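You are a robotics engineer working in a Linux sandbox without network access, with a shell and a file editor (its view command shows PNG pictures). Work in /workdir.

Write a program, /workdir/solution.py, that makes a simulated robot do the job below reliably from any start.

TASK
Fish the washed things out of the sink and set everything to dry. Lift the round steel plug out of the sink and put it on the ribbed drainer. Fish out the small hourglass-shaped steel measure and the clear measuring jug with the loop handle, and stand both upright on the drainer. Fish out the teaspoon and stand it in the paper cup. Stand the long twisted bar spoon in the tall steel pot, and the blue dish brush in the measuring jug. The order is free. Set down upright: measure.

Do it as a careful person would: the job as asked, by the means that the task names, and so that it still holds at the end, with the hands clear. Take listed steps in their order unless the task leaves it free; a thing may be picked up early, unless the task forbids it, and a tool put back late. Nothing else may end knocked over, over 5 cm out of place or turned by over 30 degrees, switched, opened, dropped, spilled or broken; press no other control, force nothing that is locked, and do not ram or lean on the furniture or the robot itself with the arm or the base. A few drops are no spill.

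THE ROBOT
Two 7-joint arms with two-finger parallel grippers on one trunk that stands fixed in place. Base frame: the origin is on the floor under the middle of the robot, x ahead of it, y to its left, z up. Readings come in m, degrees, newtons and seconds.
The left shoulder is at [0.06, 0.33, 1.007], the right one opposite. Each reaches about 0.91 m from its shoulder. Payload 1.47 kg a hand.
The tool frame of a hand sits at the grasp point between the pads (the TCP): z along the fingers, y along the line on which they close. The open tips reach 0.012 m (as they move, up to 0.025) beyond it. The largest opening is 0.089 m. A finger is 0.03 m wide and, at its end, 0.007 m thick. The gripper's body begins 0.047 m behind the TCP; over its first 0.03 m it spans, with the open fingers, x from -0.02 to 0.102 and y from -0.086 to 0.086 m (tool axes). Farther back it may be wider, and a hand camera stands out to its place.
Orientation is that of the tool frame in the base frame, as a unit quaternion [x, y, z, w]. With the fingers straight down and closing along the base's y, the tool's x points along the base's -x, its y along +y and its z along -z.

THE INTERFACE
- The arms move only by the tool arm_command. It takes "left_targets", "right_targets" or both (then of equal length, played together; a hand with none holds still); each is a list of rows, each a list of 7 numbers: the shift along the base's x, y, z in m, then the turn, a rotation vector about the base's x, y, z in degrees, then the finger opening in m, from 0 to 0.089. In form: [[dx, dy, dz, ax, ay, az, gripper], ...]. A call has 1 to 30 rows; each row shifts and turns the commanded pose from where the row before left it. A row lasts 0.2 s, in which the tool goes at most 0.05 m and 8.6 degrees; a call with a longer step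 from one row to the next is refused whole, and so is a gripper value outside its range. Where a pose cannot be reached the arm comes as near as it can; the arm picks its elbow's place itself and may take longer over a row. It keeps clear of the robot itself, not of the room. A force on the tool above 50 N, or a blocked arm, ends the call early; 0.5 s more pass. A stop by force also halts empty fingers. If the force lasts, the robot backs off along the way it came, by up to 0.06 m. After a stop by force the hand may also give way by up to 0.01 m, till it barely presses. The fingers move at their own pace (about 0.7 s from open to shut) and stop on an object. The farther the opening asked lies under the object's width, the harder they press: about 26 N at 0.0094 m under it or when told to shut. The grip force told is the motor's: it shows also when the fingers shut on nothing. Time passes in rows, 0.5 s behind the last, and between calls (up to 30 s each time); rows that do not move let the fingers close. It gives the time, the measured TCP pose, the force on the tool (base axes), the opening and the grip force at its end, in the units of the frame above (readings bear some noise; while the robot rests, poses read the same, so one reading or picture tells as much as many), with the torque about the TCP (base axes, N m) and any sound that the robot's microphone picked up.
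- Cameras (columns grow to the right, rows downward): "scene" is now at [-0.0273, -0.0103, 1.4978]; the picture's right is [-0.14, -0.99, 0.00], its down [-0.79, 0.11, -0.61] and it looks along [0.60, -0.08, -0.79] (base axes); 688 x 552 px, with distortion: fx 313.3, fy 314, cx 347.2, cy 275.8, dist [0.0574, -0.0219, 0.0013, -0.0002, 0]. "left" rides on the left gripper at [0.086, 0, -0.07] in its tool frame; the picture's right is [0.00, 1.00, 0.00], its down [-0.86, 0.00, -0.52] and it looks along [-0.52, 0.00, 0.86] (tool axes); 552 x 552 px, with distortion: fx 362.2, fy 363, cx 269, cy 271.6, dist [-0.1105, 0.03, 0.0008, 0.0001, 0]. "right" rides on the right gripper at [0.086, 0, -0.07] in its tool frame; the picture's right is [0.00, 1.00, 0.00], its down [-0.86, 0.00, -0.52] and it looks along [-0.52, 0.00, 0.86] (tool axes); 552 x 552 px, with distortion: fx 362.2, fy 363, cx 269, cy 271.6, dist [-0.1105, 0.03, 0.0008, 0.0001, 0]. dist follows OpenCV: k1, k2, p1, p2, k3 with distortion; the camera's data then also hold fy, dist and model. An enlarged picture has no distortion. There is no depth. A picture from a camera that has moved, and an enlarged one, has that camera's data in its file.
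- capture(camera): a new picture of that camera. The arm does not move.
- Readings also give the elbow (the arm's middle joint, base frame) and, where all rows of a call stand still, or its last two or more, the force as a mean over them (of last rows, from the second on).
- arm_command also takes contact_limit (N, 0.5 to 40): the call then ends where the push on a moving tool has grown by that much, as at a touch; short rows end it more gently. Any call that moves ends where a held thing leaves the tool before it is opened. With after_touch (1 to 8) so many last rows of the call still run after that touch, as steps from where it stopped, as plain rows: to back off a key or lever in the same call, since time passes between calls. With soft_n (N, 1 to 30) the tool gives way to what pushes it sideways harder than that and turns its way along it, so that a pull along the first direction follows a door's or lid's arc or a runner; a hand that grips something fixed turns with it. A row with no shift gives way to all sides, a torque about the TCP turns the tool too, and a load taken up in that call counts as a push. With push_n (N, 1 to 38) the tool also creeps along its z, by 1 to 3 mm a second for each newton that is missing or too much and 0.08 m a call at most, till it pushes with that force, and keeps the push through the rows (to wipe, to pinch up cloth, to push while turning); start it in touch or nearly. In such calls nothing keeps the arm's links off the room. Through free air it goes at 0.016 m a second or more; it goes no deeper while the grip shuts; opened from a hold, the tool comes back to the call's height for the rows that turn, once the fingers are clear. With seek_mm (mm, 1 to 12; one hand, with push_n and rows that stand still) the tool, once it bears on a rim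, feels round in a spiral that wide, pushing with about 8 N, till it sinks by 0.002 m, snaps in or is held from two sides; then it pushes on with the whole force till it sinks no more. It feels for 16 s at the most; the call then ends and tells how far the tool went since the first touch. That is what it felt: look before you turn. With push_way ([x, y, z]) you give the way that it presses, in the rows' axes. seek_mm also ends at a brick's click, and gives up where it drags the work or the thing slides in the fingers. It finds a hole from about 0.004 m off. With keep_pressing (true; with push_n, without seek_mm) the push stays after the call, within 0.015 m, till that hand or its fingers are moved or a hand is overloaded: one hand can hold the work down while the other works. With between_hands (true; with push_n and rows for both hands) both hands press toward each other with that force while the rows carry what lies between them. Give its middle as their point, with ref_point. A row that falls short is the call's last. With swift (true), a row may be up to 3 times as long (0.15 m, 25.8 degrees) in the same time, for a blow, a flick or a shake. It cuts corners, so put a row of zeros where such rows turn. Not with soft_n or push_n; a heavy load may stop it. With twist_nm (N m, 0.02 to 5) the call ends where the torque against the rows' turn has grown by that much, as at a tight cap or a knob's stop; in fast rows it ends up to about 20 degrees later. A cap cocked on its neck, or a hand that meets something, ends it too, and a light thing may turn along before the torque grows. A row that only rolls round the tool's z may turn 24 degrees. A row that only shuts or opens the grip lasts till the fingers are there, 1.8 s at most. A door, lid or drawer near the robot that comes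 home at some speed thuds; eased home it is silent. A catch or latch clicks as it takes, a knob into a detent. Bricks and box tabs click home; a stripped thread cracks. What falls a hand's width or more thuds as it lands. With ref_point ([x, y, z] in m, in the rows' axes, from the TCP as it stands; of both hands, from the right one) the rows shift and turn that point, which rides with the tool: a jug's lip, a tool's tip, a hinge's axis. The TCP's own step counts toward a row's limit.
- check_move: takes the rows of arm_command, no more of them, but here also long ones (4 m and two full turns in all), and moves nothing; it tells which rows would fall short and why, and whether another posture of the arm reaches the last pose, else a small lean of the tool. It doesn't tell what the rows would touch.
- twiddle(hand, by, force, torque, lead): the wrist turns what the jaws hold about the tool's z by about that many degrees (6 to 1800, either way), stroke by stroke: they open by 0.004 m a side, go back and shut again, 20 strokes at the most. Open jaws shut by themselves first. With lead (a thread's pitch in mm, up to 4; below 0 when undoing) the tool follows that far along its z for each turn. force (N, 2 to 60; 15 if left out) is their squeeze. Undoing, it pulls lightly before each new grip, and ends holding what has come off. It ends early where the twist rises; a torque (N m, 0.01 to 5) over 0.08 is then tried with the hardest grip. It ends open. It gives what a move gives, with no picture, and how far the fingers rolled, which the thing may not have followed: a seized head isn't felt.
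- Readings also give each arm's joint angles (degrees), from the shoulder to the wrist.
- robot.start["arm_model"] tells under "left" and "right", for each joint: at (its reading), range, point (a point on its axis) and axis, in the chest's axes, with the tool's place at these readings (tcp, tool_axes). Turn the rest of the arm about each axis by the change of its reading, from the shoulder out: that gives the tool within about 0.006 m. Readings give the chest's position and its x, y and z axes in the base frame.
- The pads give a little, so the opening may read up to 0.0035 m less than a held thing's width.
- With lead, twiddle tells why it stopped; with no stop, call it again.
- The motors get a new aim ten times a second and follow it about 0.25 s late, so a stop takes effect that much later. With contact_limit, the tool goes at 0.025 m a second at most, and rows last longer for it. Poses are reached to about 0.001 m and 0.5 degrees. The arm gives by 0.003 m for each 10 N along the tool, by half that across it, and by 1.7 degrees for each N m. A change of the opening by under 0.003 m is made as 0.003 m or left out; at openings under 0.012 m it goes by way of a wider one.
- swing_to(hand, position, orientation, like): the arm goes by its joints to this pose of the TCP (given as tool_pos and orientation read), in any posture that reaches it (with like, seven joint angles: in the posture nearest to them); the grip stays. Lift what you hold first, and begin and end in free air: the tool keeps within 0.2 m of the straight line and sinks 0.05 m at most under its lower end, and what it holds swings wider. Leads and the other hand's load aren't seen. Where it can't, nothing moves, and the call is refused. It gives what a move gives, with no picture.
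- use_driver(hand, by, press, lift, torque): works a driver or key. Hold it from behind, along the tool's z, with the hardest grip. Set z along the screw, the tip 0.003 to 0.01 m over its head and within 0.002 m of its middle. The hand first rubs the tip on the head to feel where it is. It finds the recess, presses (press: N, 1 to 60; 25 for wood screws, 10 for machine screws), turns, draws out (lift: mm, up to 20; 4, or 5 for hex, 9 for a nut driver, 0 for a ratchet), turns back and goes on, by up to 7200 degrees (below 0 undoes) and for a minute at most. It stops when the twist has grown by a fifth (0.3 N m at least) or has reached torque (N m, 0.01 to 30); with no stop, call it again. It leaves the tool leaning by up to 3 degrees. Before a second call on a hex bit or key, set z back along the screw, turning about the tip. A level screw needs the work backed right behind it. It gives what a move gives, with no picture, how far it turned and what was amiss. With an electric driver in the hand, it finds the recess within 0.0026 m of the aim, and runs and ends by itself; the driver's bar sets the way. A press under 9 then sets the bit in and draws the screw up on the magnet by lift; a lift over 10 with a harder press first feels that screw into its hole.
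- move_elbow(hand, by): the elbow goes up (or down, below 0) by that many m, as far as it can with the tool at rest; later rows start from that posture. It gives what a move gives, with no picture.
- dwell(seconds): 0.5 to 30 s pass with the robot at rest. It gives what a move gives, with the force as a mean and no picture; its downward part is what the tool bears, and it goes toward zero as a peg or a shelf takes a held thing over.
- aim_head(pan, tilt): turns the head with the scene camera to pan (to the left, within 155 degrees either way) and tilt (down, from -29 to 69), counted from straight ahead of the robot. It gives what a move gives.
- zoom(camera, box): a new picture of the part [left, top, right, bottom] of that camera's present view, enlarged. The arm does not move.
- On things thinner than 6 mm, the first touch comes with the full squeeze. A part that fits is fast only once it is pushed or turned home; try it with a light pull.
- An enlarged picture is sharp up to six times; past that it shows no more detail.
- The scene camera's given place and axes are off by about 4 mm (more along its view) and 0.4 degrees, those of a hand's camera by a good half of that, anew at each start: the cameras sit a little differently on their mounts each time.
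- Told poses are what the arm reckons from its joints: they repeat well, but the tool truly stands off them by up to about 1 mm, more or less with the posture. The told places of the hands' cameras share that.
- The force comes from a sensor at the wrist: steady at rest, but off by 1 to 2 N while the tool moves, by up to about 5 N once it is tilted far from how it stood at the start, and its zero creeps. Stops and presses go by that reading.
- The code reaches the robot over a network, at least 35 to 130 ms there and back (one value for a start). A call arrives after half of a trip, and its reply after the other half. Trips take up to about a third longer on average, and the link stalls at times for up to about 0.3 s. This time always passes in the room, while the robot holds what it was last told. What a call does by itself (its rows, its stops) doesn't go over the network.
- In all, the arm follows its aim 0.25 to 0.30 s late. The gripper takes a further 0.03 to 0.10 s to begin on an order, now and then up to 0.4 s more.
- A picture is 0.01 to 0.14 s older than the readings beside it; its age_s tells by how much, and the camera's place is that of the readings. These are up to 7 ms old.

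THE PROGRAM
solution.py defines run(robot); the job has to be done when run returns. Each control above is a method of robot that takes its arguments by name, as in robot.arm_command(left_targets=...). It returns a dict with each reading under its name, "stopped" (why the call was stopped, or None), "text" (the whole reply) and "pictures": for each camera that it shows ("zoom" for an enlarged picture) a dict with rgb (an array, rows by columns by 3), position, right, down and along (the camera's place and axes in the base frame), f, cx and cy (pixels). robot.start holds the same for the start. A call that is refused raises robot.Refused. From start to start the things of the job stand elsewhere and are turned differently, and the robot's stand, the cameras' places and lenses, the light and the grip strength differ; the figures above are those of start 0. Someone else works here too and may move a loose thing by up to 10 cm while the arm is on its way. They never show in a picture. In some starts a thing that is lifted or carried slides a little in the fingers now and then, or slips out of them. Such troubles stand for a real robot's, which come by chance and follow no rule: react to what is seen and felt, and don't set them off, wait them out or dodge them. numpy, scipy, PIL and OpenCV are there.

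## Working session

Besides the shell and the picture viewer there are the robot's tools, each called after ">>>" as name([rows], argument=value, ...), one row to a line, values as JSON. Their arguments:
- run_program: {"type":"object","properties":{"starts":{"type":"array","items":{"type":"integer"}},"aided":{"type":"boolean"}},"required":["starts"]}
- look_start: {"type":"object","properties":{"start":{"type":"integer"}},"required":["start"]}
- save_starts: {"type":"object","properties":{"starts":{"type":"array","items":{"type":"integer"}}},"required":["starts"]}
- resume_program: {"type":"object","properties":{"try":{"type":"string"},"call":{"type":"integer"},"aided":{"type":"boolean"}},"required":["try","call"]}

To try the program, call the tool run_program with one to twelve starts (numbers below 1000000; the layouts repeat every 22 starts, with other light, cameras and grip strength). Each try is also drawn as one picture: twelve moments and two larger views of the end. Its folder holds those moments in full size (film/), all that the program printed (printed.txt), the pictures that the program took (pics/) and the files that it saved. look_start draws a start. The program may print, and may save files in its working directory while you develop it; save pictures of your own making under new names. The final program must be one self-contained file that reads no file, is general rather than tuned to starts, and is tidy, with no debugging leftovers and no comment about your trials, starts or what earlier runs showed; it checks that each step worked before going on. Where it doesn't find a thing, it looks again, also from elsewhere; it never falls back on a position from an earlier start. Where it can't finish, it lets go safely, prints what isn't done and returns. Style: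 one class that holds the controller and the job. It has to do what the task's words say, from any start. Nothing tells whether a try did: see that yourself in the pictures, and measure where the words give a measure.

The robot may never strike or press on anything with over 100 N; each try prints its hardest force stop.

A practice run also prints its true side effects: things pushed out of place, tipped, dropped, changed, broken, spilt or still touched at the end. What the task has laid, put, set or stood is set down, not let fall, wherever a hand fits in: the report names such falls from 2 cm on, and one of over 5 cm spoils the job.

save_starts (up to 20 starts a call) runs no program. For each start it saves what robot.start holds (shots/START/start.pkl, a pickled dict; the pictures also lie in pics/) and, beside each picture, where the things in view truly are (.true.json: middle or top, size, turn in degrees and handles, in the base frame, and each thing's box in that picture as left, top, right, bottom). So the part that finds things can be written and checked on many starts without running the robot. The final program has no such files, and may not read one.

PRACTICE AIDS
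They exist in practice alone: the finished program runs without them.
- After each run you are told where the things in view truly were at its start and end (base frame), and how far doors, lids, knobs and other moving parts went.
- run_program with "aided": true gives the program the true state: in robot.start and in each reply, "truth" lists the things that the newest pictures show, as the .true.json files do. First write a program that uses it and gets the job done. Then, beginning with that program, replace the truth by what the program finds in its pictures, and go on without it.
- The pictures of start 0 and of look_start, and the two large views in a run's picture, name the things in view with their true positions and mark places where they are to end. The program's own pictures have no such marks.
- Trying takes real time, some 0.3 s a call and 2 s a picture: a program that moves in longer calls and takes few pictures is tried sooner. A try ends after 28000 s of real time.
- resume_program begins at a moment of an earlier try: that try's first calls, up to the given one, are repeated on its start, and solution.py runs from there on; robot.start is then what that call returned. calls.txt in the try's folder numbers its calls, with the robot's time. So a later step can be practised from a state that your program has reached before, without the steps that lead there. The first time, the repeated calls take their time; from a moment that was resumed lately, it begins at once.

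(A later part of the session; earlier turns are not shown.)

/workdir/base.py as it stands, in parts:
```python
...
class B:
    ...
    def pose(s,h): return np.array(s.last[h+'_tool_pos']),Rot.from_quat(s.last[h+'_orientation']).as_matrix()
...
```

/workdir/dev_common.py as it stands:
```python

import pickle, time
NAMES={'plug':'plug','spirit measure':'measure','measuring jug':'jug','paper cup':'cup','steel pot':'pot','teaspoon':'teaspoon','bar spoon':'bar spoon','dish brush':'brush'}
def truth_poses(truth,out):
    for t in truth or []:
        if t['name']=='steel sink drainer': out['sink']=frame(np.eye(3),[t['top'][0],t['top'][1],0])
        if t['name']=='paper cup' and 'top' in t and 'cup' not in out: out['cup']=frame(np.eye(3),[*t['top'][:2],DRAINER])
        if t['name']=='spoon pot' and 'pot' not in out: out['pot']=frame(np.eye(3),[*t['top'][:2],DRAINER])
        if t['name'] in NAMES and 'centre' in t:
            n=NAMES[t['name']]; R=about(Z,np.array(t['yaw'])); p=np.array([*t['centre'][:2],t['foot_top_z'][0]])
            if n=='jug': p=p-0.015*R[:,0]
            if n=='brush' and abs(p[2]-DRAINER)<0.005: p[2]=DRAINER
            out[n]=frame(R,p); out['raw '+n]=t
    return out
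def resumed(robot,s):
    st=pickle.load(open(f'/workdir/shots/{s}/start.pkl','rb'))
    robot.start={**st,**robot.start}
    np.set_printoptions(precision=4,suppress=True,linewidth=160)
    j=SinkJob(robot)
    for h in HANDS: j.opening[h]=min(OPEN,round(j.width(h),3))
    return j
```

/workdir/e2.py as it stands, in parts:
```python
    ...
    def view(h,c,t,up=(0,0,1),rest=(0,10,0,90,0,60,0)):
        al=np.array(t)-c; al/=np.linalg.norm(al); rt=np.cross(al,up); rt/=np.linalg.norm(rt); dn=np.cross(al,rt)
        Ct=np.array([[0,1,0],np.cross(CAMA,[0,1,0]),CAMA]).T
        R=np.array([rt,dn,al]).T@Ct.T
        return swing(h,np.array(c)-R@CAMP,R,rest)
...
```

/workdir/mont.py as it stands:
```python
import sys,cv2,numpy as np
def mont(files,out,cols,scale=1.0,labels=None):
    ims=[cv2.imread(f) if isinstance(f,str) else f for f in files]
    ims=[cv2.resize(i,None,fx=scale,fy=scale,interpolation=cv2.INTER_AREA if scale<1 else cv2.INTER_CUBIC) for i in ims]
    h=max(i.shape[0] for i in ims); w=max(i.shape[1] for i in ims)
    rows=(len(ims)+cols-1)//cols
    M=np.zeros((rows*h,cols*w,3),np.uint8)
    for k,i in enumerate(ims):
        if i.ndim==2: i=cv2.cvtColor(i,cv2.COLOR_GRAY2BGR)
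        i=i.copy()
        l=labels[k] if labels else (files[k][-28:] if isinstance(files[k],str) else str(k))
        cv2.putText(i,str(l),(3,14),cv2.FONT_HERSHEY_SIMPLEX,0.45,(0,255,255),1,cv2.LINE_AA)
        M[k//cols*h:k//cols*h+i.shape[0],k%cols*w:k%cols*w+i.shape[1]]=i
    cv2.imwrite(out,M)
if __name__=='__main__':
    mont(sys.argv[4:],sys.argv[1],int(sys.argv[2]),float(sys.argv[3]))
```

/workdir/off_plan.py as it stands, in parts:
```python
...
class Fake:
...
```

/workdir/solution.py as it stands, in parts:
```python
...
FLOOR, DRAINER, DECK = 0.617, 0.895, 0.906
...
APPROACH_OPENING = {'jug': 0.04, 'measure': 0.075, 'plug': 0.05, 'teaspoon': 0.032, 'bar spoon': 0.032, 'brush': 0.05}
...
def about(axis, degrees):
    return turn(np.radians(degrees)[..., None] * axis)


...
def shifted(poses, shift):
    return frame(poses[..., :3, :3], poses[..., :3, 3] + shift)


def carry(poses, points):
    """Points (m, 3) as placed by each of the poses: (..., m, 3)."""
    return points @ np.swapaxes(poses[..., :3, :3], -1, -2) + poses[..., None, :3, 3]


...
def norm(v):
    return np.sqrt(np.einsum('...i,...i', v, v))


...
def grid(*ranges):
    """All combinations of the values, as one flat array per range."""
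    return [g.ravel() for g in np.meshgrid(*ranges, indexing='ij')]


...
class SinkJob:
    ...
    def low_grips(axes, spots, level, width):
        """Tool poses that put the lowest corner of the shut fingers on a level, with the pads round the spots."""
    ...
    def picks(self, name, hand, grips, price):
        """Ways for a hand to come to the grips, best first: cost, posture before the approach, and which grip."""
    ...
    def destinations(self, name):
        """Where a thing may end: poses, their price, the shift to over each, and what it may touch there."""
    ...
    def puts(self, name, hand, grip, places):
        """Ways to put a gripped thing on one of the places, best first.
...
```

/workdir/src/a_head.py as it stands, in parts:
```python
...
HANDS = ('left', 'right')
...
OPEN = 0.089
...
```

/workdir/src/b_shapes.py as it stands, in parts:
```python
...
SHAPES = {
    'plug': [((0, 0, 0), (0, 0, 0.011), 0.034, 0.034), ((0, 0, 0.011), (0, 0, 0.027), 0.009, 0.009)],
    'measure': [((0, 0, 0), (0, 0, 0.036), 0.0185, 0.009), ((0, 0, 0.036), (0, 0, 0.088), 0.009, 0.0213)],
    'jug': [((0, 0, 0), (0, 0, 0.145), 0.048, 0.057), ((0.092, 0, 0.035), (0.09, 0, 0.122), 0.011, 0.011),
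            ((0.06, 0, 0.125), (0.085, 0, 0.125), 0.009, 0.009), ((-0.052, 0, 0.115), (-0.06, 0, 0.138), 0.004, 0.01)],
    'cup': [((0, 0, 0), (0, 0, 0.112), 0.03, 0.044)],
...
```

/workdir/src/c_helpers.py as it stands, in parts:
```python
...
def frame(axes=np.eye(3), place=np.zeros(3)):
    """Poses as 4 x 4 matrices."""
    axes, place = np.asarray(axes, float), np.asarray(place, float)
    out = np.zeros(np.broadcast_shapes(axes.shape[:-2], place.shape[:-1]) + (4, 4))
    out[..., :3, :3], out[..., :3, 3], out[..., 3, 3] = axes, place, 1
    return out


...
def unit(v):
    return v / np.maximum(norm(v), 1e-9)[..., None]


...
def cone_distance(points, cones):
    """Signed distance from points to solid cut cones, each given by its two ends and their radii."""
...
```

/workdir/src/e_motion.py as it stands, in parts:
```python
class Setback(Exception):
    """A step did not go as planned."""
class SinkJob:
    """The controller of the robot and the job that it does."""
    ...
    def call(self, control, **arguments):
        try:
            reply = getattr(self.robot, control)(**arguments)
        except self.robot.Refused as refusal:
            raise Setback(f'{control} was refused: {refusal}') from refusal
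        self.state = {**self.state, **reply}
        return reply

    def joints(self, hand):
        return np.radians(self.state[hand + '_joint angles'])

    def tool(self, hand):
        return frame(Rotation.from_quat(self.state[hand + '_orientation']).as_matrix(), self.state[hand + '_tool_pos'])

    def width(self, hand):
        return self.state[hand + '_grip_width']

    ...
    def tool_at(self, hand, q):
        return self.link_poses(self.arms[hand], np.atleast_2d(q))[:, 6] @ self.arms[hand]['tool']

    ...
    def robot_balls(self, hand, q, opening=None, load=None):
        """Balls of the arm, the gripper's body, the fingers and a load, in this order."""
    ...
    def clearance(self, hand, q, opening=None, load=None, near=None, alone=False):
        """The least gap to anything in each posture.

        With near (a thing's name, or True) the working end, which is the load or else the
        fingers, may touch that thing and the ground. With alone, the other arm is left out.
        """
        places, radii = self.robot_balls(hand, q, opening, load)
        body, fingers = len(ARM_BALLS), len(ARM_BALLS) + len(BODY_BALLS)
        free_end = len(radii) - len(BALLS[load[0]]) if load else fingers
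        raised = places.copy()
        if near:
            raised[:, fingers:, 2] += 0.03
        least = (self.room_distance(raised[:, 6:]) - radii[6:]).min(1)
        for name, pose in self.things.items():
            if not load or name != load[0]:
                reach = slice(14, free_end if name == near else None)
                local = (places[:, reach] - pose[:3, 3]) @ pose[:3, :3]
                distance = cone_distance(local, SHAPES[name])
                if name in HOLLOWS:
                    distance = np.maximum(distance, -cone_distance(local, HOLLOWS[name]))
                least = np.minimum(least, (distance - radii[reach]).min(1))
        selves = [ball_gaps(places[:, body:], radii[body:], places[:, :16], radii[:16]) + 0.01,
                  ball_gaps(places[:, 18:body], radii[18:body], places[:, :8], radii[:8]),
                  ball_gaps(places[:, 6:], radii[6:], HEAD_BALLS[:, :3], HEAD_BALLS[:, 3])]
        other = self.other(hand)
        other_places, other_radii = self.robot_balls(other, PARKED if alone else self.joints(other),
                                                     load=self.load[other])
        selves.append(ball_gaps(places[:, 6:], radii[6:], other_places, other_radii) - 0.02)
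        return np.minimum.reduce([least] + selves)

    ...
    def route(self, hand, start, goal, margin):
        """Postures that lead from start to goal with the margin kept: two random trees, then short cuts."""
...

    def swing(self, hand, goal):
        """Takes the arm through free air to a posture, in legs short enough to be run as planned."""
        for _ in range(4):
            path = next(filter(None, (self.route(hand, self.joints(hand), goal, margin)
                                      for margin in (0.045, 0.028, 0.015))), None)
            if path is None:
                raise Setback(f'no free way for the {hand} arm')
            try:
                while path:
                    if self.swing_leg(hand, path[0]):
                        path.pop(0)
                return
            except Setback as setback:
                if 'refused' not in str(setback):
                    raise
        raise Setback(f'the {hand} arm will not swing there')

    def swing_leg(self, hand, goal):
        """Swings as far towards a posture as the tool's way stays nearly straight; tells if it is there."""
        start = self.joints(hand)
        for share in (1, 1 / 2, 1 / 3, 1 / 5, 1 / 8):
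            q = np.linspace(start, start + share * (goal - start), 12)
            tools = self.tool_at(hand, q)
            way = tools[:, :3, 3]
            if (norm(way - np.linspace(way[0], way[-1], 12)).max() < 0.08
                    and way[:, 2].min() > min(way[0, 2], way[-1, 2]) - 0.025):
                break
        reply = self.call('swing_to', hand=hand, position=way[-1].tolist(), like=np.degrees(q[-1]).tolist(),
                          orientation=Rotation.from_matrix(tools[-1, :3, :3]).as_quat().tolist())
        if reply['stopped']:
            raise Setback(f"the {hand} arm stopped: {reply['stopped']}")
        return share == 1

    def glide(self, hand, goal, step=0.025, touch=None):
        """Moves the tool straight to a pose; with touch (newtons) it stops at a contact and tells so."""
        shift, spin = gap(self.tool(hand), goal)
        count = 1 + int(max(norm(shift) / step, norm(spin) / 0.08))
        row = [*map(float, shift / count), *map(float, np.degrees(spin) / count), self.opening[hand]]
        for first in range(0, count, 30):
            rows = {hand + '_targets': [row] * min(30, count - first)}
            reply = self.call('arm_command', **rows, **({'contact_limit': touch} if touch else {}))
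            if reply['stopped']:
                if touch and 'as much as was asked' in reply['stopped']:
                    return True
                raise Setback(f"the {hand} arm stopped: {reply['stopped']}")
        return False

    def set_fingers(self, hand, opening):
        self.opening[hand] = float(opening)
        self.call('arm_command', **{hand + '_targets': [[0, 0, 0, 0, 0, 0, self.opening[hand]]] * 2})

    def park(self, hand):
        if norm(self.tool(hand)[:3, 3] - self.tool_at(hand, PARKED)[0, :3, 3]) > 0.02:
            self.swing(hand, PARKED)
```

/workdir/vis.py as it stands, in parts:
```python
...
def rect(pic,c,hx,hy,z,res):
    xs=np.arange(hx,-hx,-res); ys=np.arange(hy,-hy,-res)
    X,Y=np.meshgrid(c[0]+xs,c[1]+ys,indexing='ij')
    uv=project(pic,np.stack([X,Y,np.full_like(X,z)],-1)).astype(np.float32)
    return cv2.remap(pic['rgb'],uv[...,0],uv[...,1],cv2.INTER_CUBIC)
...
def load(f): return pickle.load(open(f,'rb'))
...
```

View /workdir/runs/011_start18/film.png

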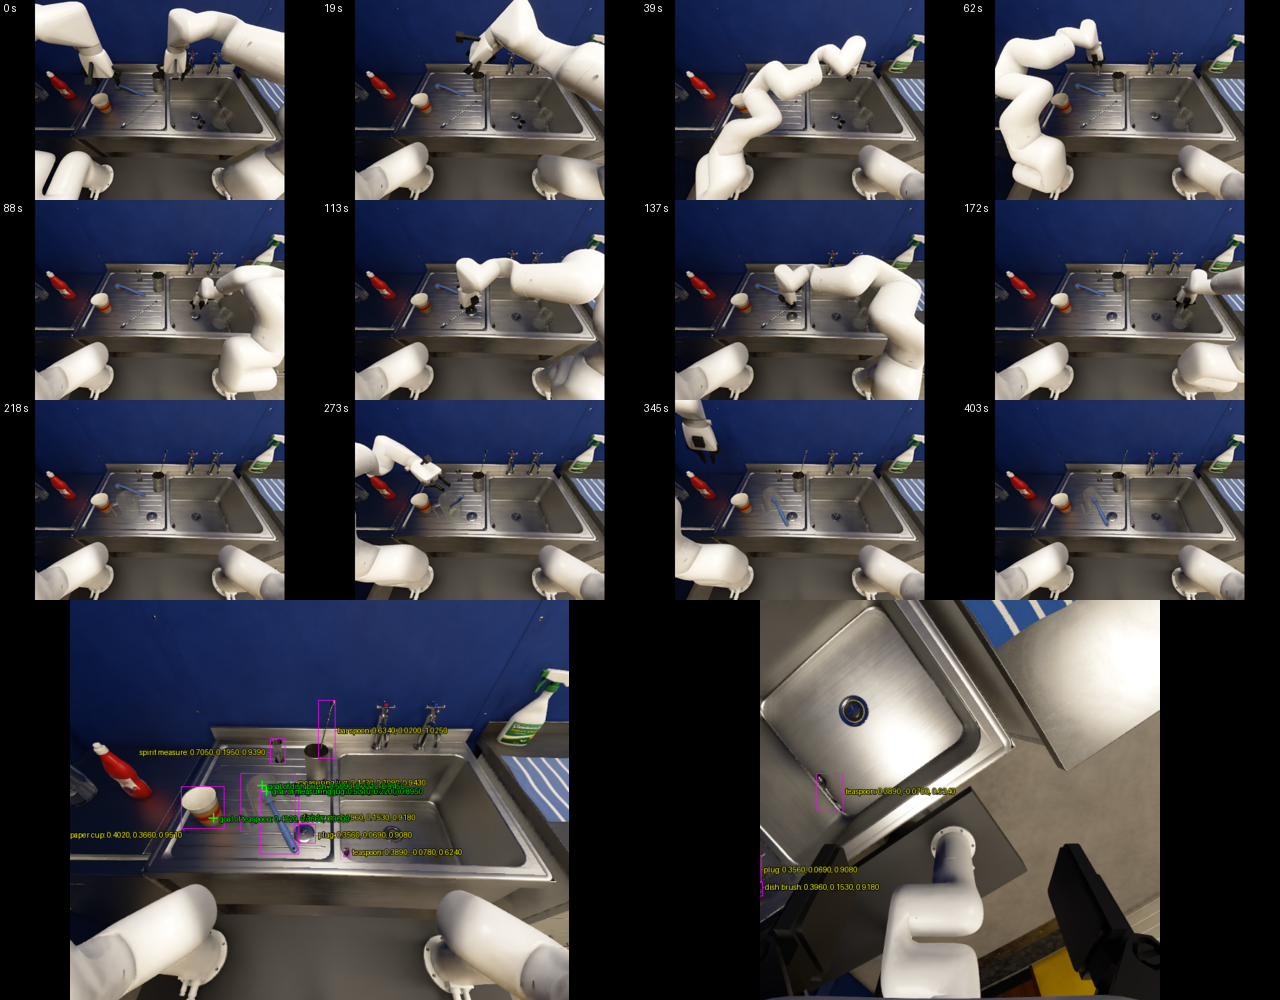

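```bash
cd /workdir; cat > t5.py <<'EOF'
from off_plan import *
I=pickle.load(open('runs/011_start18/index.pkl','rb'))
j=SinkJob(Fake(pickle.load(open('shots/18/start.pkl','rb'))))
d=I[78]; j.sink=d['T']['sink']; j.things=d['things']; j.state.update(I[79]['state'])
P,r=j.robot_balls('left',j.joints('left'))
for n in ('jug','brush','cup'):
    p=j.things[n]; print(n,np.round(cone_distance((P[0]-p[:3,3])@p[:3,:3],SHAPES[n])-r,3)[:20])
EOF
python t5.py; for s in 3 8 11 13; do python - <<EOF
import pickle
I=pickle.load(open('runs/011_start$s/index.pkl','rb'))
d=[d for d in I if d['tag'].startswith('lifted')][-1]; t=d['state']['time_s']; print($s,t,d['state']['left_joint angles'],d['state']['right_joint angles'])
L=open('runs/011_start$s/calls.txt').read().split('\n'); k=[i for i,l in enumerate(L) if l and l.split()[1]==str(t)][0]; print(L[k:k+9])
EOF
done
```

```text
jug [0.228 0.207 0.207 0.238 0.19  0.139 0.086 0.074 0.083 0.012 0.034 0.088 0.12  0.153 0.183 0.209 0.253 0.299 0.311 0.323]
brush [0.277 0.264 0.275 0.296 0.239 0.176 0.116 0.085 0.077 0.035 0.021 0.068 0.106 0.143 0.177 0.213 0.264 0.314 0.316 0.324]
cup [0.261 0.252 0.24  0.282 0.246 0.209 0.183 0.214 0.25  0.184 0.228 0.286 0.319 0.351 0.38  0.408 0.453 0.5   0.51  0.522]
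3 180.7 [-14.9, 19.5, 0.3, 102.0, 10.0, 29.4, -17.0] [-34.2, -30.0, -0.3, 85.1, -0.2, 109.9, 0.5]
['141 180.7 s arm_command', '142 180.9 s capture', '143 184.3 s swing_to', '144 186.1 s swing_to', '145 186.3 s capture', '146 186.4 s zoom', '147 186.6 s zoom', '148 186.8 s zoom', '149 187.0 s zoom']
8 124.9 [-13.3, -11.5, 0.0, 128.6, -4.0, 61.4, 70.5] [-33.9, -30.2, -0.4, 85.3, -0.5, 109.7, 0.2]
['106 124.9 s arm_command', '107 125.0 s capture', '108 127.5 s swing_to', '109 129.5 s swing_to', '110 131.2 s swing_to', '111 131.2 s capture', '112 131.3 s zoom', '113 131.5 s zoom', '114 131.6 s zoom']
11 88.0 [29.7, 69.5, 11.8, 63.5, -34.9, 20.5, -148.7] [-34.5, -30.0, -0.2, 84.8, 0.0, 110.2, 0.3]
['77 88.0 s arm_command', '78 88.1 s capture', '79 92.5 s swing_to', '80 95.5 s swing_to', '81 97.2 s swing_to', '82 97.3 s capture', '83 97.5 s zoom', '84 97.7 s zoom', '']
13 186.8 [-34.0, -30.0, -0.3, 84.9, -0.4, 110.0, 0.4] [69.8, 59.2, 5.9, 30.3, -15.3, 75.9, -110.0]
['140 186.8 s arm_command', '141 186.9 s capture', '142 191.1 s swing_to', '143 191.2 s capture', '144 191.3 s zoom', '145 191.5 s zoom', '146 191.7 s zoom', '147 191.9 s zoom', '148 195.8 s swing_to']
```

```bash
cd /workdir; sed -i 's/reach = slice(14, free_end/reach = slice(4, free_end/' src/e_motion.py; cat > e8.py <<'EOF'
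def run(robot):
    j=resumed(robot,3); h='left'; j.opening[h]=0
    d=[d for d in pickle.load(open('/workdir/runs/011_start3/index.pkl','rb')) if d['tag']=='lifted brush'][0]
    j.sink=d['T']['sink']; j.things=d['things']; j.load=d['load']; j.done=d['done']
    np.set_printoptions(precision=2)
    o=j.puts('brush',h,np.linalg.inv(j.load[h][1]),j.destinations('brush'))
    def tryq(q):
        T=j.tool_at(h,q)[0]; t=j.state['time_s']; q0=j.joints(h)
        try:
            j.call('swing_to',hand=h,position=T[:3,3].tolist(),like=np.degrees(q).tolist(),orientation=Rotation.from_matrix(T[:3,:3]).as_quat().tolist())
            print('ok',np.round(np.degrees(q-q0)),T[:3,3],'%.1f s'%(j.state['time_s']-t),'miss',np.round(np.degrees(j.joints(h)-q))); return True
        except Setback as e: print('NO',np.round(np.degrees(q-q0)),T[:3,3],str(e)[20:260]); return False
    print(np.round(np.degrees(j.joints(h))),j.tool(h)[:3,3])
    for k in (0,1):
        path=j.route(h,j.joints(h),o[k][1],0.045); print([np.round(np.degrees(p)) for p in path])
        for p in path:
            q0=j.joints(h)
            for share in (1,0.5,0.25,0.1):
                if tryq(q0+share*(p-q0)): break
EOF
cat src/[a-j]_*.py dev_common.py e8.py > solution.py
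```

```text
(no output)
```

>>> resume_program(try="runs/011_start3", call=142, aided=true)

```text
start 3: the program ran to its end; ended at 190 s after 8 calls; force stops 0; side effects: dish brush is still touched; picture: runs/012_start3/film.png
truly, at the start (base frame, m): plug middle [0.666, -0.131, 0.63], turned 94.0 degrees; steel sink drainer top [0.681, 0.37, 0.895], turned -90.0 degrees; spirit measure middle [0.754, -0.044, 0.661], turned 43.0 degrees; bar spoon middle [0.439, 0.349, 0.899], turned -92.0 degrees; spoon pot top [0.755, 0.186, 0.899], turned -78.0 degrees; teaspoon middle [0.673, 0.047, 0.624], turned 16.0 degrees; paper cup top [0.754, 0.348, 0.9], turned -175.0 degrees; measuring jug middle [0.829, -0.313, 0.69], turned -95.0 degrees; dish brush middle [0.78, 0.495, 0.915], turned 5.0 degrees; jug top [0.831, -0.298, 0.621], turned -95.0 degrees
truly, at the end (base frame, m): plug middle [0.553, 0.421, 0.908], turned 108.0 degrees; steel sink drainer top [0.681, 0.37, 0.895], turned -90.0 degrees; spirit measure middle [0.556, 0.544, 0.939], turned 53.0 degrees; bar spoon middle [0.439, 0.349, 0.899], turned -92.0 degrees; teaspoon middle [0.673, 0.047, 0.624], turned 16.0 degrees; paper cup top [0.754, 0.348, 0.9], turned -175.0 degrees; measuring jug middle [0.589, 0.259, 0.967], turned -42.0 degrees; dish brush middle [0.621, 0.218, 1.272], turned 5.0 degrees; jug top [0.578, 0.268, 0.899], turned -42.0 degrees; steel pot middle [0.755, 0.186, 0.96], turned -78.0 degrees; paper cup middle [0.754, 0.348, 0.951], turned -175.0 degrees
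truly, parts that move: steel sink hot tap head turns from 0 (shut) to 85 (open) degrees: 0 at the start, 0 to 0 on the way, 0 at the end
[-15.  20.   0. 102.  10.  29. -17.] [0.71 0.49 0.98]
[array([  4.,  -0.,  -6.,  75.,  34.,  77., 110.]), array([ -1.,   6.,  -1.,  72.,  31.,  85., 120.])]
NO [ 18. -20.  -7. -27.  24.  48. 127.] [0.6  0.23 1.32] : it found no way there; nothing moved
ok [  9. -10.  -3. -14.  12.  24.  64.] [0.7  0.37 1.15] 2.9 s miss [-0. -0. -0.  0.  0.  0. -0.]
ok [  5.  -4.   2. -17.   9.  32.  74.] [0.6  0.23 1.27] 2.3 s miss [ 2. -0. -2.  1.  0. -0. -0.]
[array([18., -9., -3., 63., 14., 96., 12.]), array([  17.,   11.,    1.,   63.,  -35.,   96., -109.])]
NO [  18.  -14.   -0.   -9.  -17.   11. -108.] [0.45 0.16 1.4 ] : it found no way there; nothing moved
ok [  9.  -7.  -0.  -5.  -9.   6. -54.] [0.53 0.18 1.34] 2.2 s miss [-5.  0.  5. -0.  0.  0.  0.]
NO [  13.   13.   -1.   -5.  -59.    6. -175.] [0.6  0.31 1.27] : it found no way there; nothing moved
NO [  6.   7.  -0.  -2. -29.   3. -87.] [0.57 0.25 1.27] : it found no way there; nothing moved
ok [  3.   3.  -0.  -1. -15.   1. -44.] [0.55 0.21 1.3 ] 2.0 s miss [-2. -0.  2. -0. -0. -0. -0.]
```

```bash
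cd /workdir; python - <<'EOF'
s=open('src/e_motion.py').read()
a=s.index("    def swing(self"); b=s.index("    def glide(")
s=s[:a]+'''    def swing(self, hand, goal):
        """Takes the arm through free air to a posture."""
        path = next(filter(None, (self.route(hand, self.joints(hand), goal, margin)
                                  for margin in (0.045, 0.028, 0.015))), None)
        if path is None:
            raise Setback(f'no free way for the {hand} arm')
        while path:
            if self.swing_leg(hand, path[0]):
                path.pop(0)

    def swing_leg(self, hand, goal):
        """Swings as far towards a posture as the tool's way stays nearly straight; tells if it is there."""
        start = self.joints(hand)
        for parts in (1, 2, 3, 5, 8):
            q = np.linspace(start, start + (goal - start) / parts, 12)
            tools = self.tool_at(hand, q)
            way = tools[:, :3, 3]
            winding = norm(way - np.linspace(way[0], way[-1], 12)).max() > 0.08
            sinking = way[:, 2].min() < min(way[0, 2], way[-1, 2]) - 0.025
            whirling = self.load[hand] and np.abs(q[-1] - start).max() > 1.35
            if parts < 8 and (winding or sinking or whirling):
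                continue
            try:
                reply = self.robot.swing_to(hand=hand, position=way[-1].tolist(), like=np.degrees(q[-1]).tolist(),
                                            orientation=Rotation.from_matrix(tools[-1, :3, :3]).as_quat().tolist())
            except self.robot.Refused:
                continue
            self.state = {**self.state, **reply}
            if reply['stopped']:
                raise Setback(f"the {hand} arm stopped: {reply['stopped']}")
            return parts == 1
        raise Setback(f'the {hand} arm will not swing there')

'''+s[b:]
open('src/e_motion.py','w').write(s)
EOF
cat > e9.py <<'EOF'
def run(robot):
    j=resumed(robot,18); I=pickle.load(open('/workdir/runs/011_start18/index.pkl','rb')); d=I[78]
    j.sink=d['T']['sink']; j.things=d['things']; j.done=d['done']; np.set_printoptions(precision=3)
    j.park('left'); h='right'; j.set_fingers(h,0); P=j.things['teaspoon']
    def see():
        T=truth_poses(j.call('capture',camera=h)['truth'],{}); t=T.get('raw teaspoon'); print('   true',t and (t['centre'],t['yaw'],t['tilt']),j.state[h+'_ft_force'])
        return T.get('teaspoon')
    for k,(way,push,tl) in enumerate([((0,-0.05,0),3,30),((0.04,-0.03,0),2,30),((-0.03,0.04,0),4,42)]):
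        heading,tilt=grid(range(0,360,15),(-tl,tl)); axes=about(Z,heading)@about(Y,tilt)@np.diag([1.0,-1,-1])
        spot=carry(P,np.array([[0.047,0,0]]))[0]
        g=j.low_grips(axes,np.tile(spot,(len(axes),1)),FLOOR+0.004,0.0)
        APPROACH_OPENING['teaspoon']=0
        o=j.picks('teaspoon',h,g,np.zeros(len(g))); c,before,i=o[0]; print(c,heading[i],tilt[i])
        j.swing(h,before); j.glide(h,shifted(g[i],0.018*Z),step=0.02)
        t=j.glide(h,shifted(g[i],-0.006*Z),step=0.002,touch=2); print('touch',t,(j.tool(h)-g[i])[:3,3]); see()
        r=j.call('arm_command',right_targets=[[0,0,0,0,0,0,0]]*2+[[*(np.array(way)/10),0,0,0,0]]*10,push_n=push,push_way=[0,0,-1]); print(r['stopped'],(j.tool(h)-g[i])[:3,3]); see()
        j.glide(h,shifted(j.tool(h),0.04*Z)); P2=see(); P=P if P2 is None else P2; j.things['teaspoon']=P
EOF
cat src/[a-j]_*.py dev_common.py e9.py > solution.py
```

```text
(no output)
```

>>> resume_program(try="runs/011_start18", call=191, aided=true)

```text
start 18: the program ran to its end; ended at 308 s after 29 calls; force stops 0; side effects: none; picture: runs/013_start18/film.png
truly, at the start (base frame, m): plug middle [0.554, -0.285, 0.63], turned -71.0 degrees; steel sink drainer top [0.531, 0.22, 0.895], turned -90.0 degrees; spirit measure middle [0.439, -0.312, 0.661], turned 51.0 degrees; bar spoon middle [0.379, 0.143, 0.899], turned 136.0 degrees; spoon pot top [0.603, 0.038, 0.899], turned -155.0 degrees; teaspoon middle [0.388, -0.086, 0.624], turned -5.0 degrees; paper cup top [0.402, 0.366, 0.9], turned 152.0 degrees; measuring jug middle [0.486, -0.48, 0.689], turned -18.0 degrees; dish brush middle [0.569, 0.248, 0.915], turned 72.0 degrees; jug top [0.472, -0.476, 0.621], turned -18.0 degrees; paper cup middle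 [0.402, 0.366, 0.951], turned 152.0 degrees; steel pot middle [0.603, 0.038, 0.96], turned -155.0 degrees; steel sink hot tap head middle [0.796, -0.213, 1.073], turned to 0.0 degrees (shut 0.0, open 85.0)
truly, at the end (base frame, m): plug middle [0.356, 0.07, 0.908], turned -30.0 degrees; steel sink drainer top [0.531, 0.22, 0.895], turned -90.0 degrees; spirit measure middle [0.705, 0.195, 0.939], turned 150.0 degrees; bar spoon middle [0.634, 0.02, 1.025], turned 150.0 degrees; spoon pot top [0.603, 0.038, 0.899], turned -155.0 degrees; teaspoon middle [0.399, -0.116, 0.624], turned -9.0 degrees; paper cup top [0.402, 0.366, 0.9], turned 152.0 degrees; measuring jug middle [0.368, 0.195, 0.967], turned 121.0 degrees; dish brush middle [0.359, 0.155, 1.016], turned 60.0 degrees; jug top [0.375, 0.182, 0.899], turned 121.0 degrees; steel pot middle [0.603, 0.038, 0.96], turned -155.0 degrees; paper cup middle [0.402, 0.366, 0.951], turned 152.0 degrees
truly, parts that move: steel sink hot tap head turns from 0 (shut) to 85 (open) degrees: 0 at the start, 0 to 0 on the way, 0 at the end; steel sink cold tap head turns from 0 (shut) to 85 (open) degrees: 0 at the start, 0 to 0 on the way, 0 at the end
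1.4850666368739658 270 30
touch True [-0.    -0.     0.001]
   true ([0.388, -0.086, 0.624], -5.0, 5) [-0.2, 0.8, 0.3]
None [-0.001 -0.05  -0.001]
   true ([0.389, -0.13, 0.624], -6.0, 20) [-0.3, 2.3, 3.0]
   true ([0.389, -0.13, 0.624], -6.0, 18) [-0.2, 1.0, 0.2]
0.010827102284343068 345 30
touch True [0.001 0.    0.001]
   true ([0.389, -0.128, 0.626], -7.0, 3) [1.0, 1.5, 1.5]
None [ 0.041 -0.03   0.001]
   true ([0.428, -0.156, 0.625], -8.0, 2) [1.5, 1.4, 1.8]
   true ([0.427, -0.156, 0.624], -8.0, 0) [0.9, 1.5, 0.5]
0.084535973473013 120 -42
touch True [-0.     0.     0.001]
   true ([0.428, -0.156, 0.624], -8.0, 0) [0.5, 1.9, 0.7]
None [-0.03   0.04   0.001]
   true ([0.399, -0.116, 0.624], -9.0, 3) [1.2, 0.5, 3.7]
   true ([0.399, -0.116, 0.624], -9.0, 5) [1.0, 1.9, 0.4]
```

```bash
cd /workdir
python - <<'EOF'
import pickle
I=pickle.load(open('runs/011_start7/index.pkl','rb'))
print([(d['n'],d['tag']) for d in I][:38])
EOF
python mont.py v/a.png 3 0.9 runs/011_start7/d00{1,6}.png runs/011_start7/d011.png runs/011_start13/d00{1,6}.png runs/011_start13/d016.png
```

```text
[(0, 'first'), (1, 'survey basin 0'), (2, 'survey basin 0 tile'), (3, 'survey basin 0 tile'), (4, 'survey basin 0 tile'), (5, 'survey basin 0 tile'), (6, 'survey basin 1'), (7, 'survey basin 1 tile'), (8, 'survey basin 1 tile'), (9, 'survey basin 1 tile'), (10, 'survey basin 1 tile'), (11, 'survey drainer 0'), (12, 'survey drainer 0 tile'), (13, 'survey drainer 0 tile'), (14, 'survey drainer 0 tile'), (15, 'survey drainer 0 tile'), (16, 'survey drainer 1'), (17, 'survey drainer 1 tile'), (18, 'survey drainer 1 tile'), (19, 'survey drainer 1 tile'), (20, 'survey drainer 1 tile'), (21, 'survey head'), (22, 'survey head basin'), (23, 'survey head drainer'), (24, 'pre measure'), (25, 'pre measure zoom'),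 (26, 'pre measure head'), (27, 'close measure'), (28, 'lifted measure'), (29, 'above measure own'), (30, 'above measure head'), (31, 'above measure other'), (32, 'down measure head'), (33, 'out measure own'), (34, 'out measure head'), (35, 'pre plug'), (36, 'pre plug zoom'), (37, 'pre plug head')]
```

View /workdir/v/a.png

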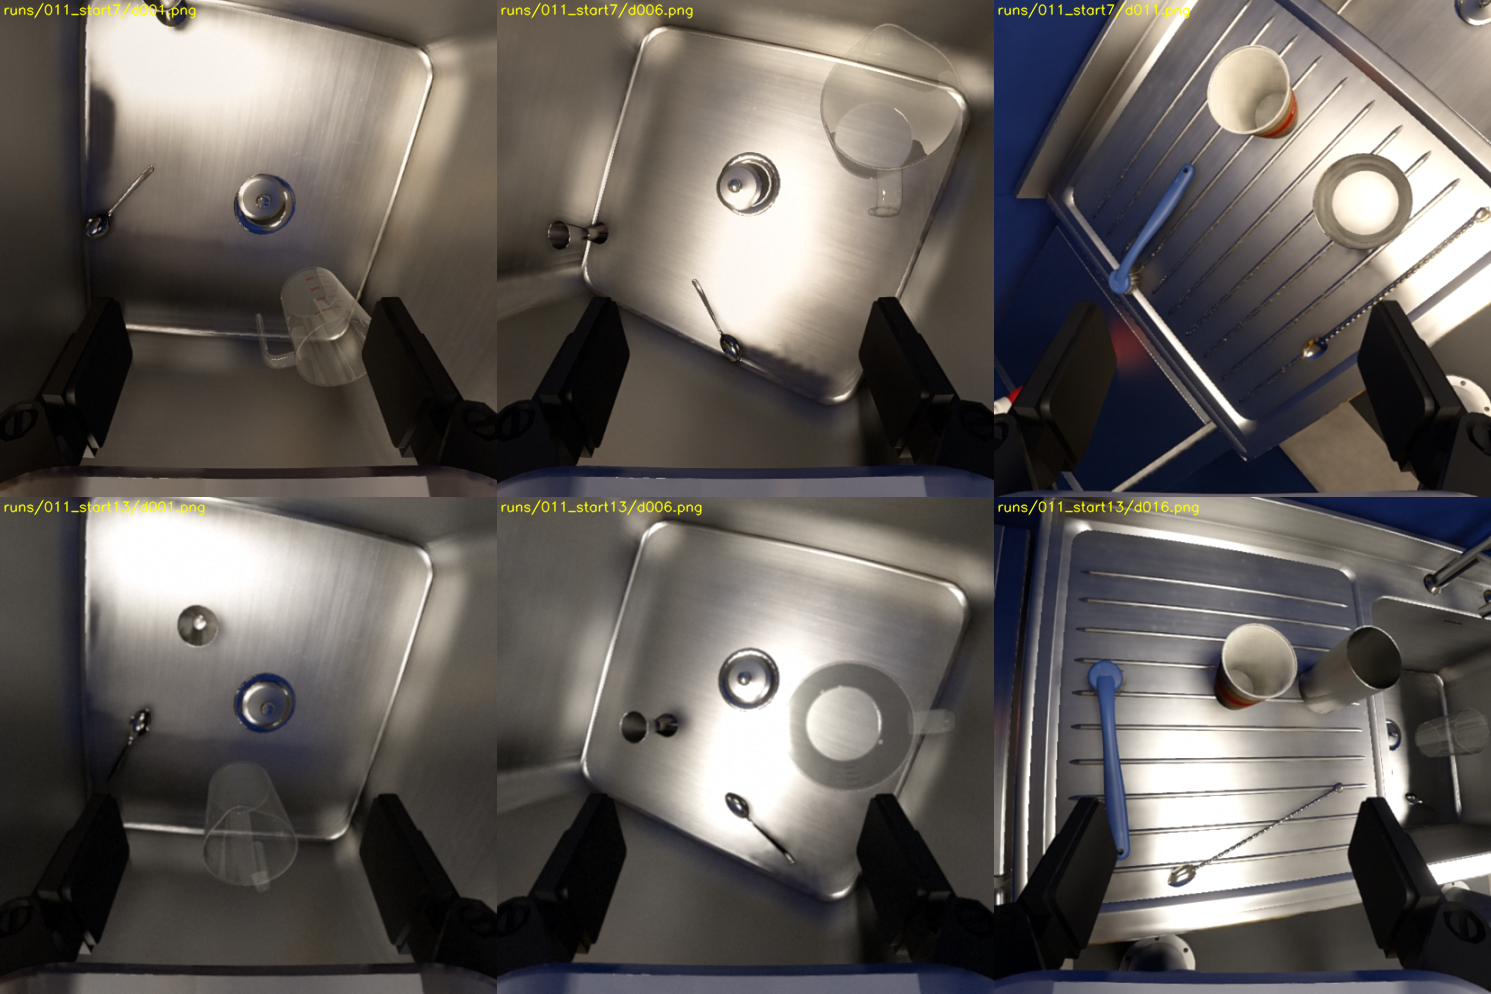

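```bash
cd /workdir; cat > ds.py <<'EOF'
import sys,json,pickle,time,glob,os
exec(''.join(open(f).read() for f in sorted(glob.glob('/workdir/src/[a-h]_*.py')))+open('/workdir/dev_common.py').read())
np.set_printoptions(precision=3,suppress=True,linewidth=170)
class Fake:
    class Refused(Exception): pass
    def __init__(s,st): s.start=st
def runs(): return sorted(os.path.dirname(f) for f in glob.glob('/workdir/runs/*/index.pkl'))
def index(r):
    I=pickle.load(open(r+'/index.pkl','rb'))
    for d in I: d['run']=r
    return I
def pic(d,und=True):
    p=dict(d['pic']); p['rgb']=cv2.imread(f"{d['run']}/d{d['n']:03d}.png")[...,::-1].copy()
    if und and p.get('dist') is not None:
        K=np.array([[p['f'],0,p['cx']],[0,p['fy'],p['cy']],[0,0,1]]); K2=K.copy(); K2[0,0]=K2[1,1]=p['f']*(0.97 if p['dist'][0]<0 else 1.03)
        m=cv2.initUndistortRectifyMap(K,np.array(p['dist']),None,K2,p['rgb'].shape[1::-1],cv2.CV_32FC1)
        p['rgb']=cv2.remap(p['rgb'],*m,cv2.INTER_CUBIC,borderMode=cv2.BORDER_REPLICATE); p['f']=K2[0,0]; del p['dist'],p['fy']
    return p
def show(im,f='v/a.png'): cv2.imwrite('/workdir/'+f,np.clip(im[...,::-1] if im.ndim==3 else im,0,255).astype(np.uint8))
EOF
python - <<'EOF'
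from ds import *
import vis
I=index(runs()[0]); print(I[1]['pic'],I[2]['pic'])
def mean(tagf,c,hx,hy,z):
    acc=0;w=0;acc2=0
    for r in runs():
        I=index(r); D=I[-1]['T']['sink'][:3,3]
        for d in I:
            if tagf(d['tag']):
                p=pic(d); im=vis.rect(p,D[:2]+c,hx,hy,z,0.001).astype(np.float32).mean(2); p['rgb']=np.full_like(p['rgb'],255); m=cv2.erode(vis.rect(p,D[:2]+c,hx,hy,z,0.001)[...,0],np.ones((7,7)))>250
                m&=im>25
                g=np.hypot(cv2.Sobel(cv2.GaussianBlur(im,(0,0),0.8),5,1,0),cv2.Sobel(cv2.GaussianBlur(im,(0,0),0.8),5,0,1))
                acc=acc+m*g/(g+40); w=w+m
    return vis.grid(np.repeat((acc/(w+1)*330)[...,None],3,2).clip(0,255).astype(np.uint8),hx,hy,0.001)
a=mean(lambda t:'drainer' in t and 'tile' in t,np.array([0,0.]),0.33,0.33,0.897)
b=mean(lambda t:'basin' in t and 'tile' in t,np.array([0,-0.523]),0.33,0.33,0.617)
show(np.hstack([a,b]))
EOF
```

```text
{'position': array([ 0.439, -0.07 ,  1.063]), 'right': array([0.983, 0.156, 0.099]), 'down': array([ 0.102, -0.904,  0.415]), 'along': array([ 0.154, -0.398, -0.904]), 'f': 362.2, 'cx': 269.0, 'cy': 271.6, 'fy': 363.0, 'dist': array([-0.111,  0.03 ,  0.001,  0.   ,  0.   ]), 'model': 'radial', 'age_s': 0.026} {'position': array([ 0.439, -0.07 ,  1.063]), 'right': array([0.983, 0.156, 0.099]), 'down': array([ 0.102, -0.904,  0.415]), 'along': array([ 0.154, -0.398, -0.905]), 'f': 956.4, 'cx': 528.0, 'cy': 240.5, 'age_s': 0.019}
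```

View /workdir/v/a.png

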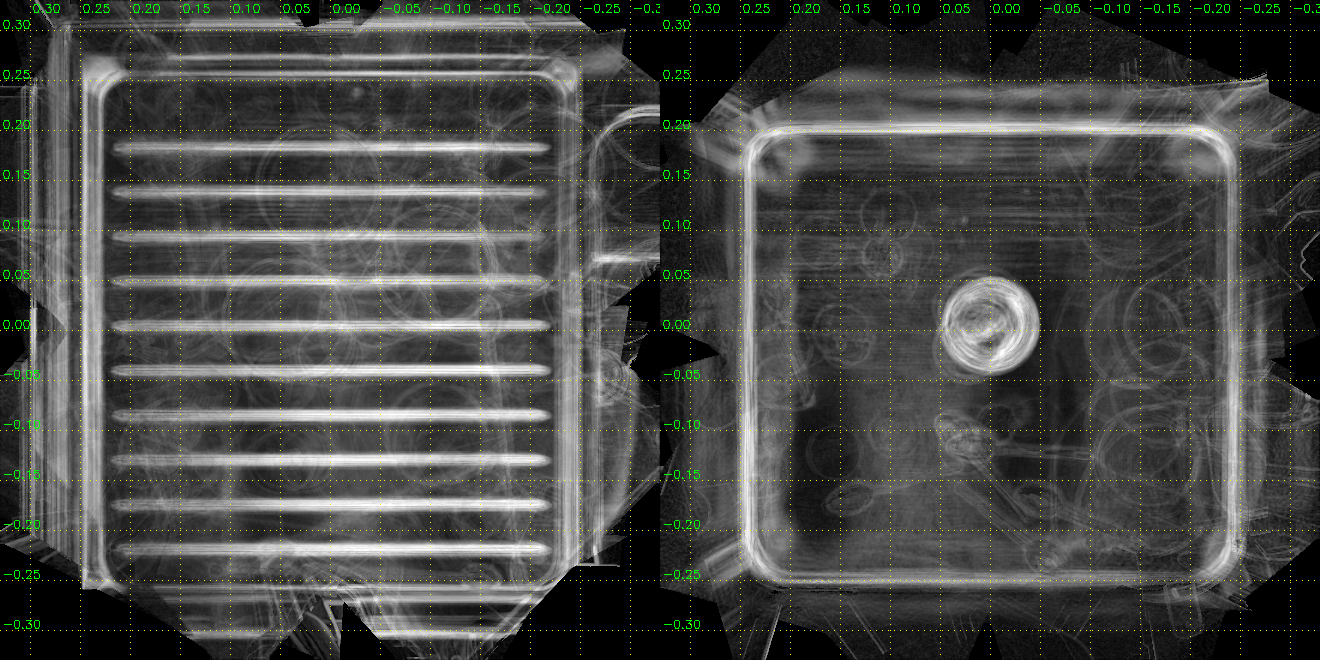

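```bash
cd /workdir; cat > src/d_edges.py <<'EOF'


def strand(points, radii=0.0, count=None, weight=1.0):
    """Edge samples along a line through points: place, direction, offset and weight.

    With radii the line is the axis of a round body, and the samples lie on both sides of its outline.
    """
    table = np.column_stack([np.array(points, float), np.broadcast_to(radii, len(points))])
    run = np.concatenate([[0], np.cumsum(norm(np.diff(table[:, :3], axis=0)))])
    count = count or len(points) - 1
    knots = np.column_stack([np.interp(np.linspace(0, run[-1], count + 1), run, column) for column in table.T])
    middle = (knots[1:] + knots[:-1]) / 2
    sides = [np.column_stack([middle[:, :3], unit(np.diff(knots[:, :3], axis=0)), side * middle[:, 3], np.full(count, weight)])
             for side in ((1, -1) if np.any(radii) else (1,))]
    return np.vstack(sides)


def hoop(middle, radius, count, weight=1.0, straight=(0, 0)):
    """Edge samples round a level ellipse, which straight sides draw out into a rounded box."""
    angle = np.radians(np.arange(1, 364, 2))
    way = np.column_stack([np.cos(angle), np.sin(angle)])
    points = np.column_stack([way * radius + np.sign(way) * straight, 0 * angle]) + middle
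    return strand(points[:181], 0, count, weight)


def edge_field(rgb, shrink):
    """Edges of a picture as doubled-angle vectors whose length hardly depends on the contrast."""
    picture = cv2.resize(rgb, None, fx=1 / shrink, fy=1 / shrink, interpolation=cv2.INTER_AREA).astype(np.float32)
    detail = cv2.GaussianBlur(picture, (0, 0), 0.7) - cv2.GaussianBlur(picture, (0, 0), 5)
    gx, gy = cv2.Scharr(detail, -1, 1, 0) / 32, cv2.Scharr(detail, -1, 0, 1) / 32
    tensor = cv2.GaussianBlur(np.dstack([(gx * gx - gy * gy).mean(2), (2 * gx * gy).mean(2), (gx * gx + gy * gy).mean(2)]),
                              (0, 0), 0.8)
    energy = tensor[..., 2]
    level = 0.5 * energy + 0.5 * cv2.GaussianBlur(energy, (0, 0), 2.5) + PAR['eps'] * np.median(energy) + PAR['floor']
    return tensor[..., :2] / level[..., None]


def project(view, points):
    local = (points - view.pose[:3, 3]) @ view.pose[:3, :3]
    return local[..., :2] / np.maximum(local[..., 2:], 0.01) * view.f + view.centre


def blurred_edges(view, distance, play):
    """The view's edges, spread by a play (m) at a distance, with a layer for what is in sight; and their scale."""
    pixel = distance / view.f
    shrink = 2 ** int(np.clip(np.log2(PAR['res'] / pixel) + 0.5, 0, 2))
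    spread = round(2 * np.log2(max(play / pixel / shrink, 0.7)))
    if (shrink, spread) not in view.fields:
        if shrink not in view.fields:
            view.fields[shrink] = edge_field(view.rgb, shrink)
        edges, sigma = view.fields[shrink], 2 ** (spread / 2)
        seen = cv2.resize(view.seen, edges.shape[1::-1], interpolation=cv2.INTER_AREA)[..., None]
        edges = edges * seen
        edges = cv2.GaussianBlur(edges, (0, 0), sigma) - PAR['sur'] * cv2.GaussianBlur(edges, (0, 0), 2 * sigma + 4)
        view.fields[shrink, spread] = np.dstack([edges * np.hypot(1, sigma / 2), seen]).astype(np.float32)
    return view.fields[shrink, spread], shrink


def edge_support(view, edges, poses, play):
    """How well the view shows each edge sample of a model at each pose, and how well it could."""
    local = (np.linalg.inv(view.pose) @ poses).astype(np.float32)
    edges = edges.astype(np.float32)
    place, way = carry(local, edges[:, :3]), edges[:, 3:6] @ local[:, :3, :3].transpose(0, 2, 1)
    across = np.cross(way, unit(place))
    square = norm(across)
    place += across * (edges[:, 6] / np.maximum(square, 1e-3))[..., None]
    depth = np.maximum(place[..., 2], 0.01)
    u, v = place[..., 0] / depth, place[..., 1] / depth
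    field, shrink = blurred_edges(view, np.median(depth[:, ::4]), play)
    du, dv = way[..., 0] - u * way[..., 2], way[..., 1] - v * way[..., 2]
    columns, rows = (((w * view.f + c + 0.5) / shrink - 0.5).astype(np.float32) for w, c in zip((u, v), view.centre))
    found = cv2.remap(field, columns, rows, cv2.INTER_LINEAR)
    weight = edges[:, 7] * square
    along = (found[..., 0] * (dv * dv - du * du) - found[..., 1] * 2 * du * dv) / (du * du + dv * dv + 1e-9)
    return along * weight, found[..., 2] * weight


PAR = dict(eps=4.0, floor=0.1, res=0.0006, sur=0.8)
EOF
cat >> ds.py <<'EOF'
from types import SimpleNamespace
_J={}
def job(d):
    s=int(d['run'].split('start')[-1])
    if d['run'] not in _J: _J[d['run']]=SinkJob(Fake(pickle.load(open(f'/workdir/shots/{s if s<26 else s%22}/start.pkl','rb'))))
    j=_J[d['run']]; j.state={**j.state,**d['state']}; j.opening={h:max(0.0,min(OPEN,j.width(h))) for h in HANDS}; return j
def mkview(d):
    j=job(d); p=pic(d); pose=frame(np.transpose([p['right'],p['down'],p['along']]),p['position'])
    v=SimpleNamespace(rgb=p['rgb'],f=p['f'],centre=np.array([p['cx'],p['cy']]),told=pose,pose=pose,camera=d['cam'],fields={},d=d)
    seen=np.ones(p['rgb'].shape[:2],np.float32)
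    for h in HANDS:
        P,r=j.robot_balls(h,j.joints(h)); P=P[0]
        z=(P-pose[:3,3])@pose[:3,2]; uv=project(v,P); dist=norm(P-pose[:3,3])
        for k in np.flatnonzero((z>0.03)&(dist>r+0.02)):
            cv2.circle(seen,tuple(np.round(uv[k]).astype(int).tolist()),int(v.f*(r[k]+0.003)*np.sqrt(dist[k]/z[k])/z[k]),0,-1)
    v.seen=seen; return v
EOF
python - <<'EOF'
from ds import *
I=index(runs()[0]); out=[]
for n in (1,16,21,24,27,30):
    v=mkview(I[n]); im=v.rgb.copy(); im[v.seen<0.5]=im[v.seen<0.5]//2+np.array([0,100,0],np.uint8)
    out.append(im[:552,:552] if im.shape[0]>=552 else np.pad(im,((0,552-im.shape[0]),(0,0),(0,0)))[:,:552])
f=[]
for n in (1,16,22):
    v=mkview(I[n]); e=edge_field(v.rgb,1); hsv=np.dstack([(np.arctan2(e[...,1],e[...,0])%(2*np.pi))*90/np.pi,0*e[...,0]+200,np.clip(norm(e)*220,0,255)]).astype(np.uint8)
    im=cv2.cvtColor(hsv,cv2.COLOR_HSV2RGB); f.append(np.pad(im,((0,552-im.shape[0]),(0,0),(0,0)))[:,:552])
show(cv2.resize(np.vstack([np.hstack(out[:3]),np.hstack(out[3:]),np.hstack(f)]),None,fx=0.8,fy=0.8,interpolation=cv2.INTER_AREA))
EOF
```

```text
(no output)
```

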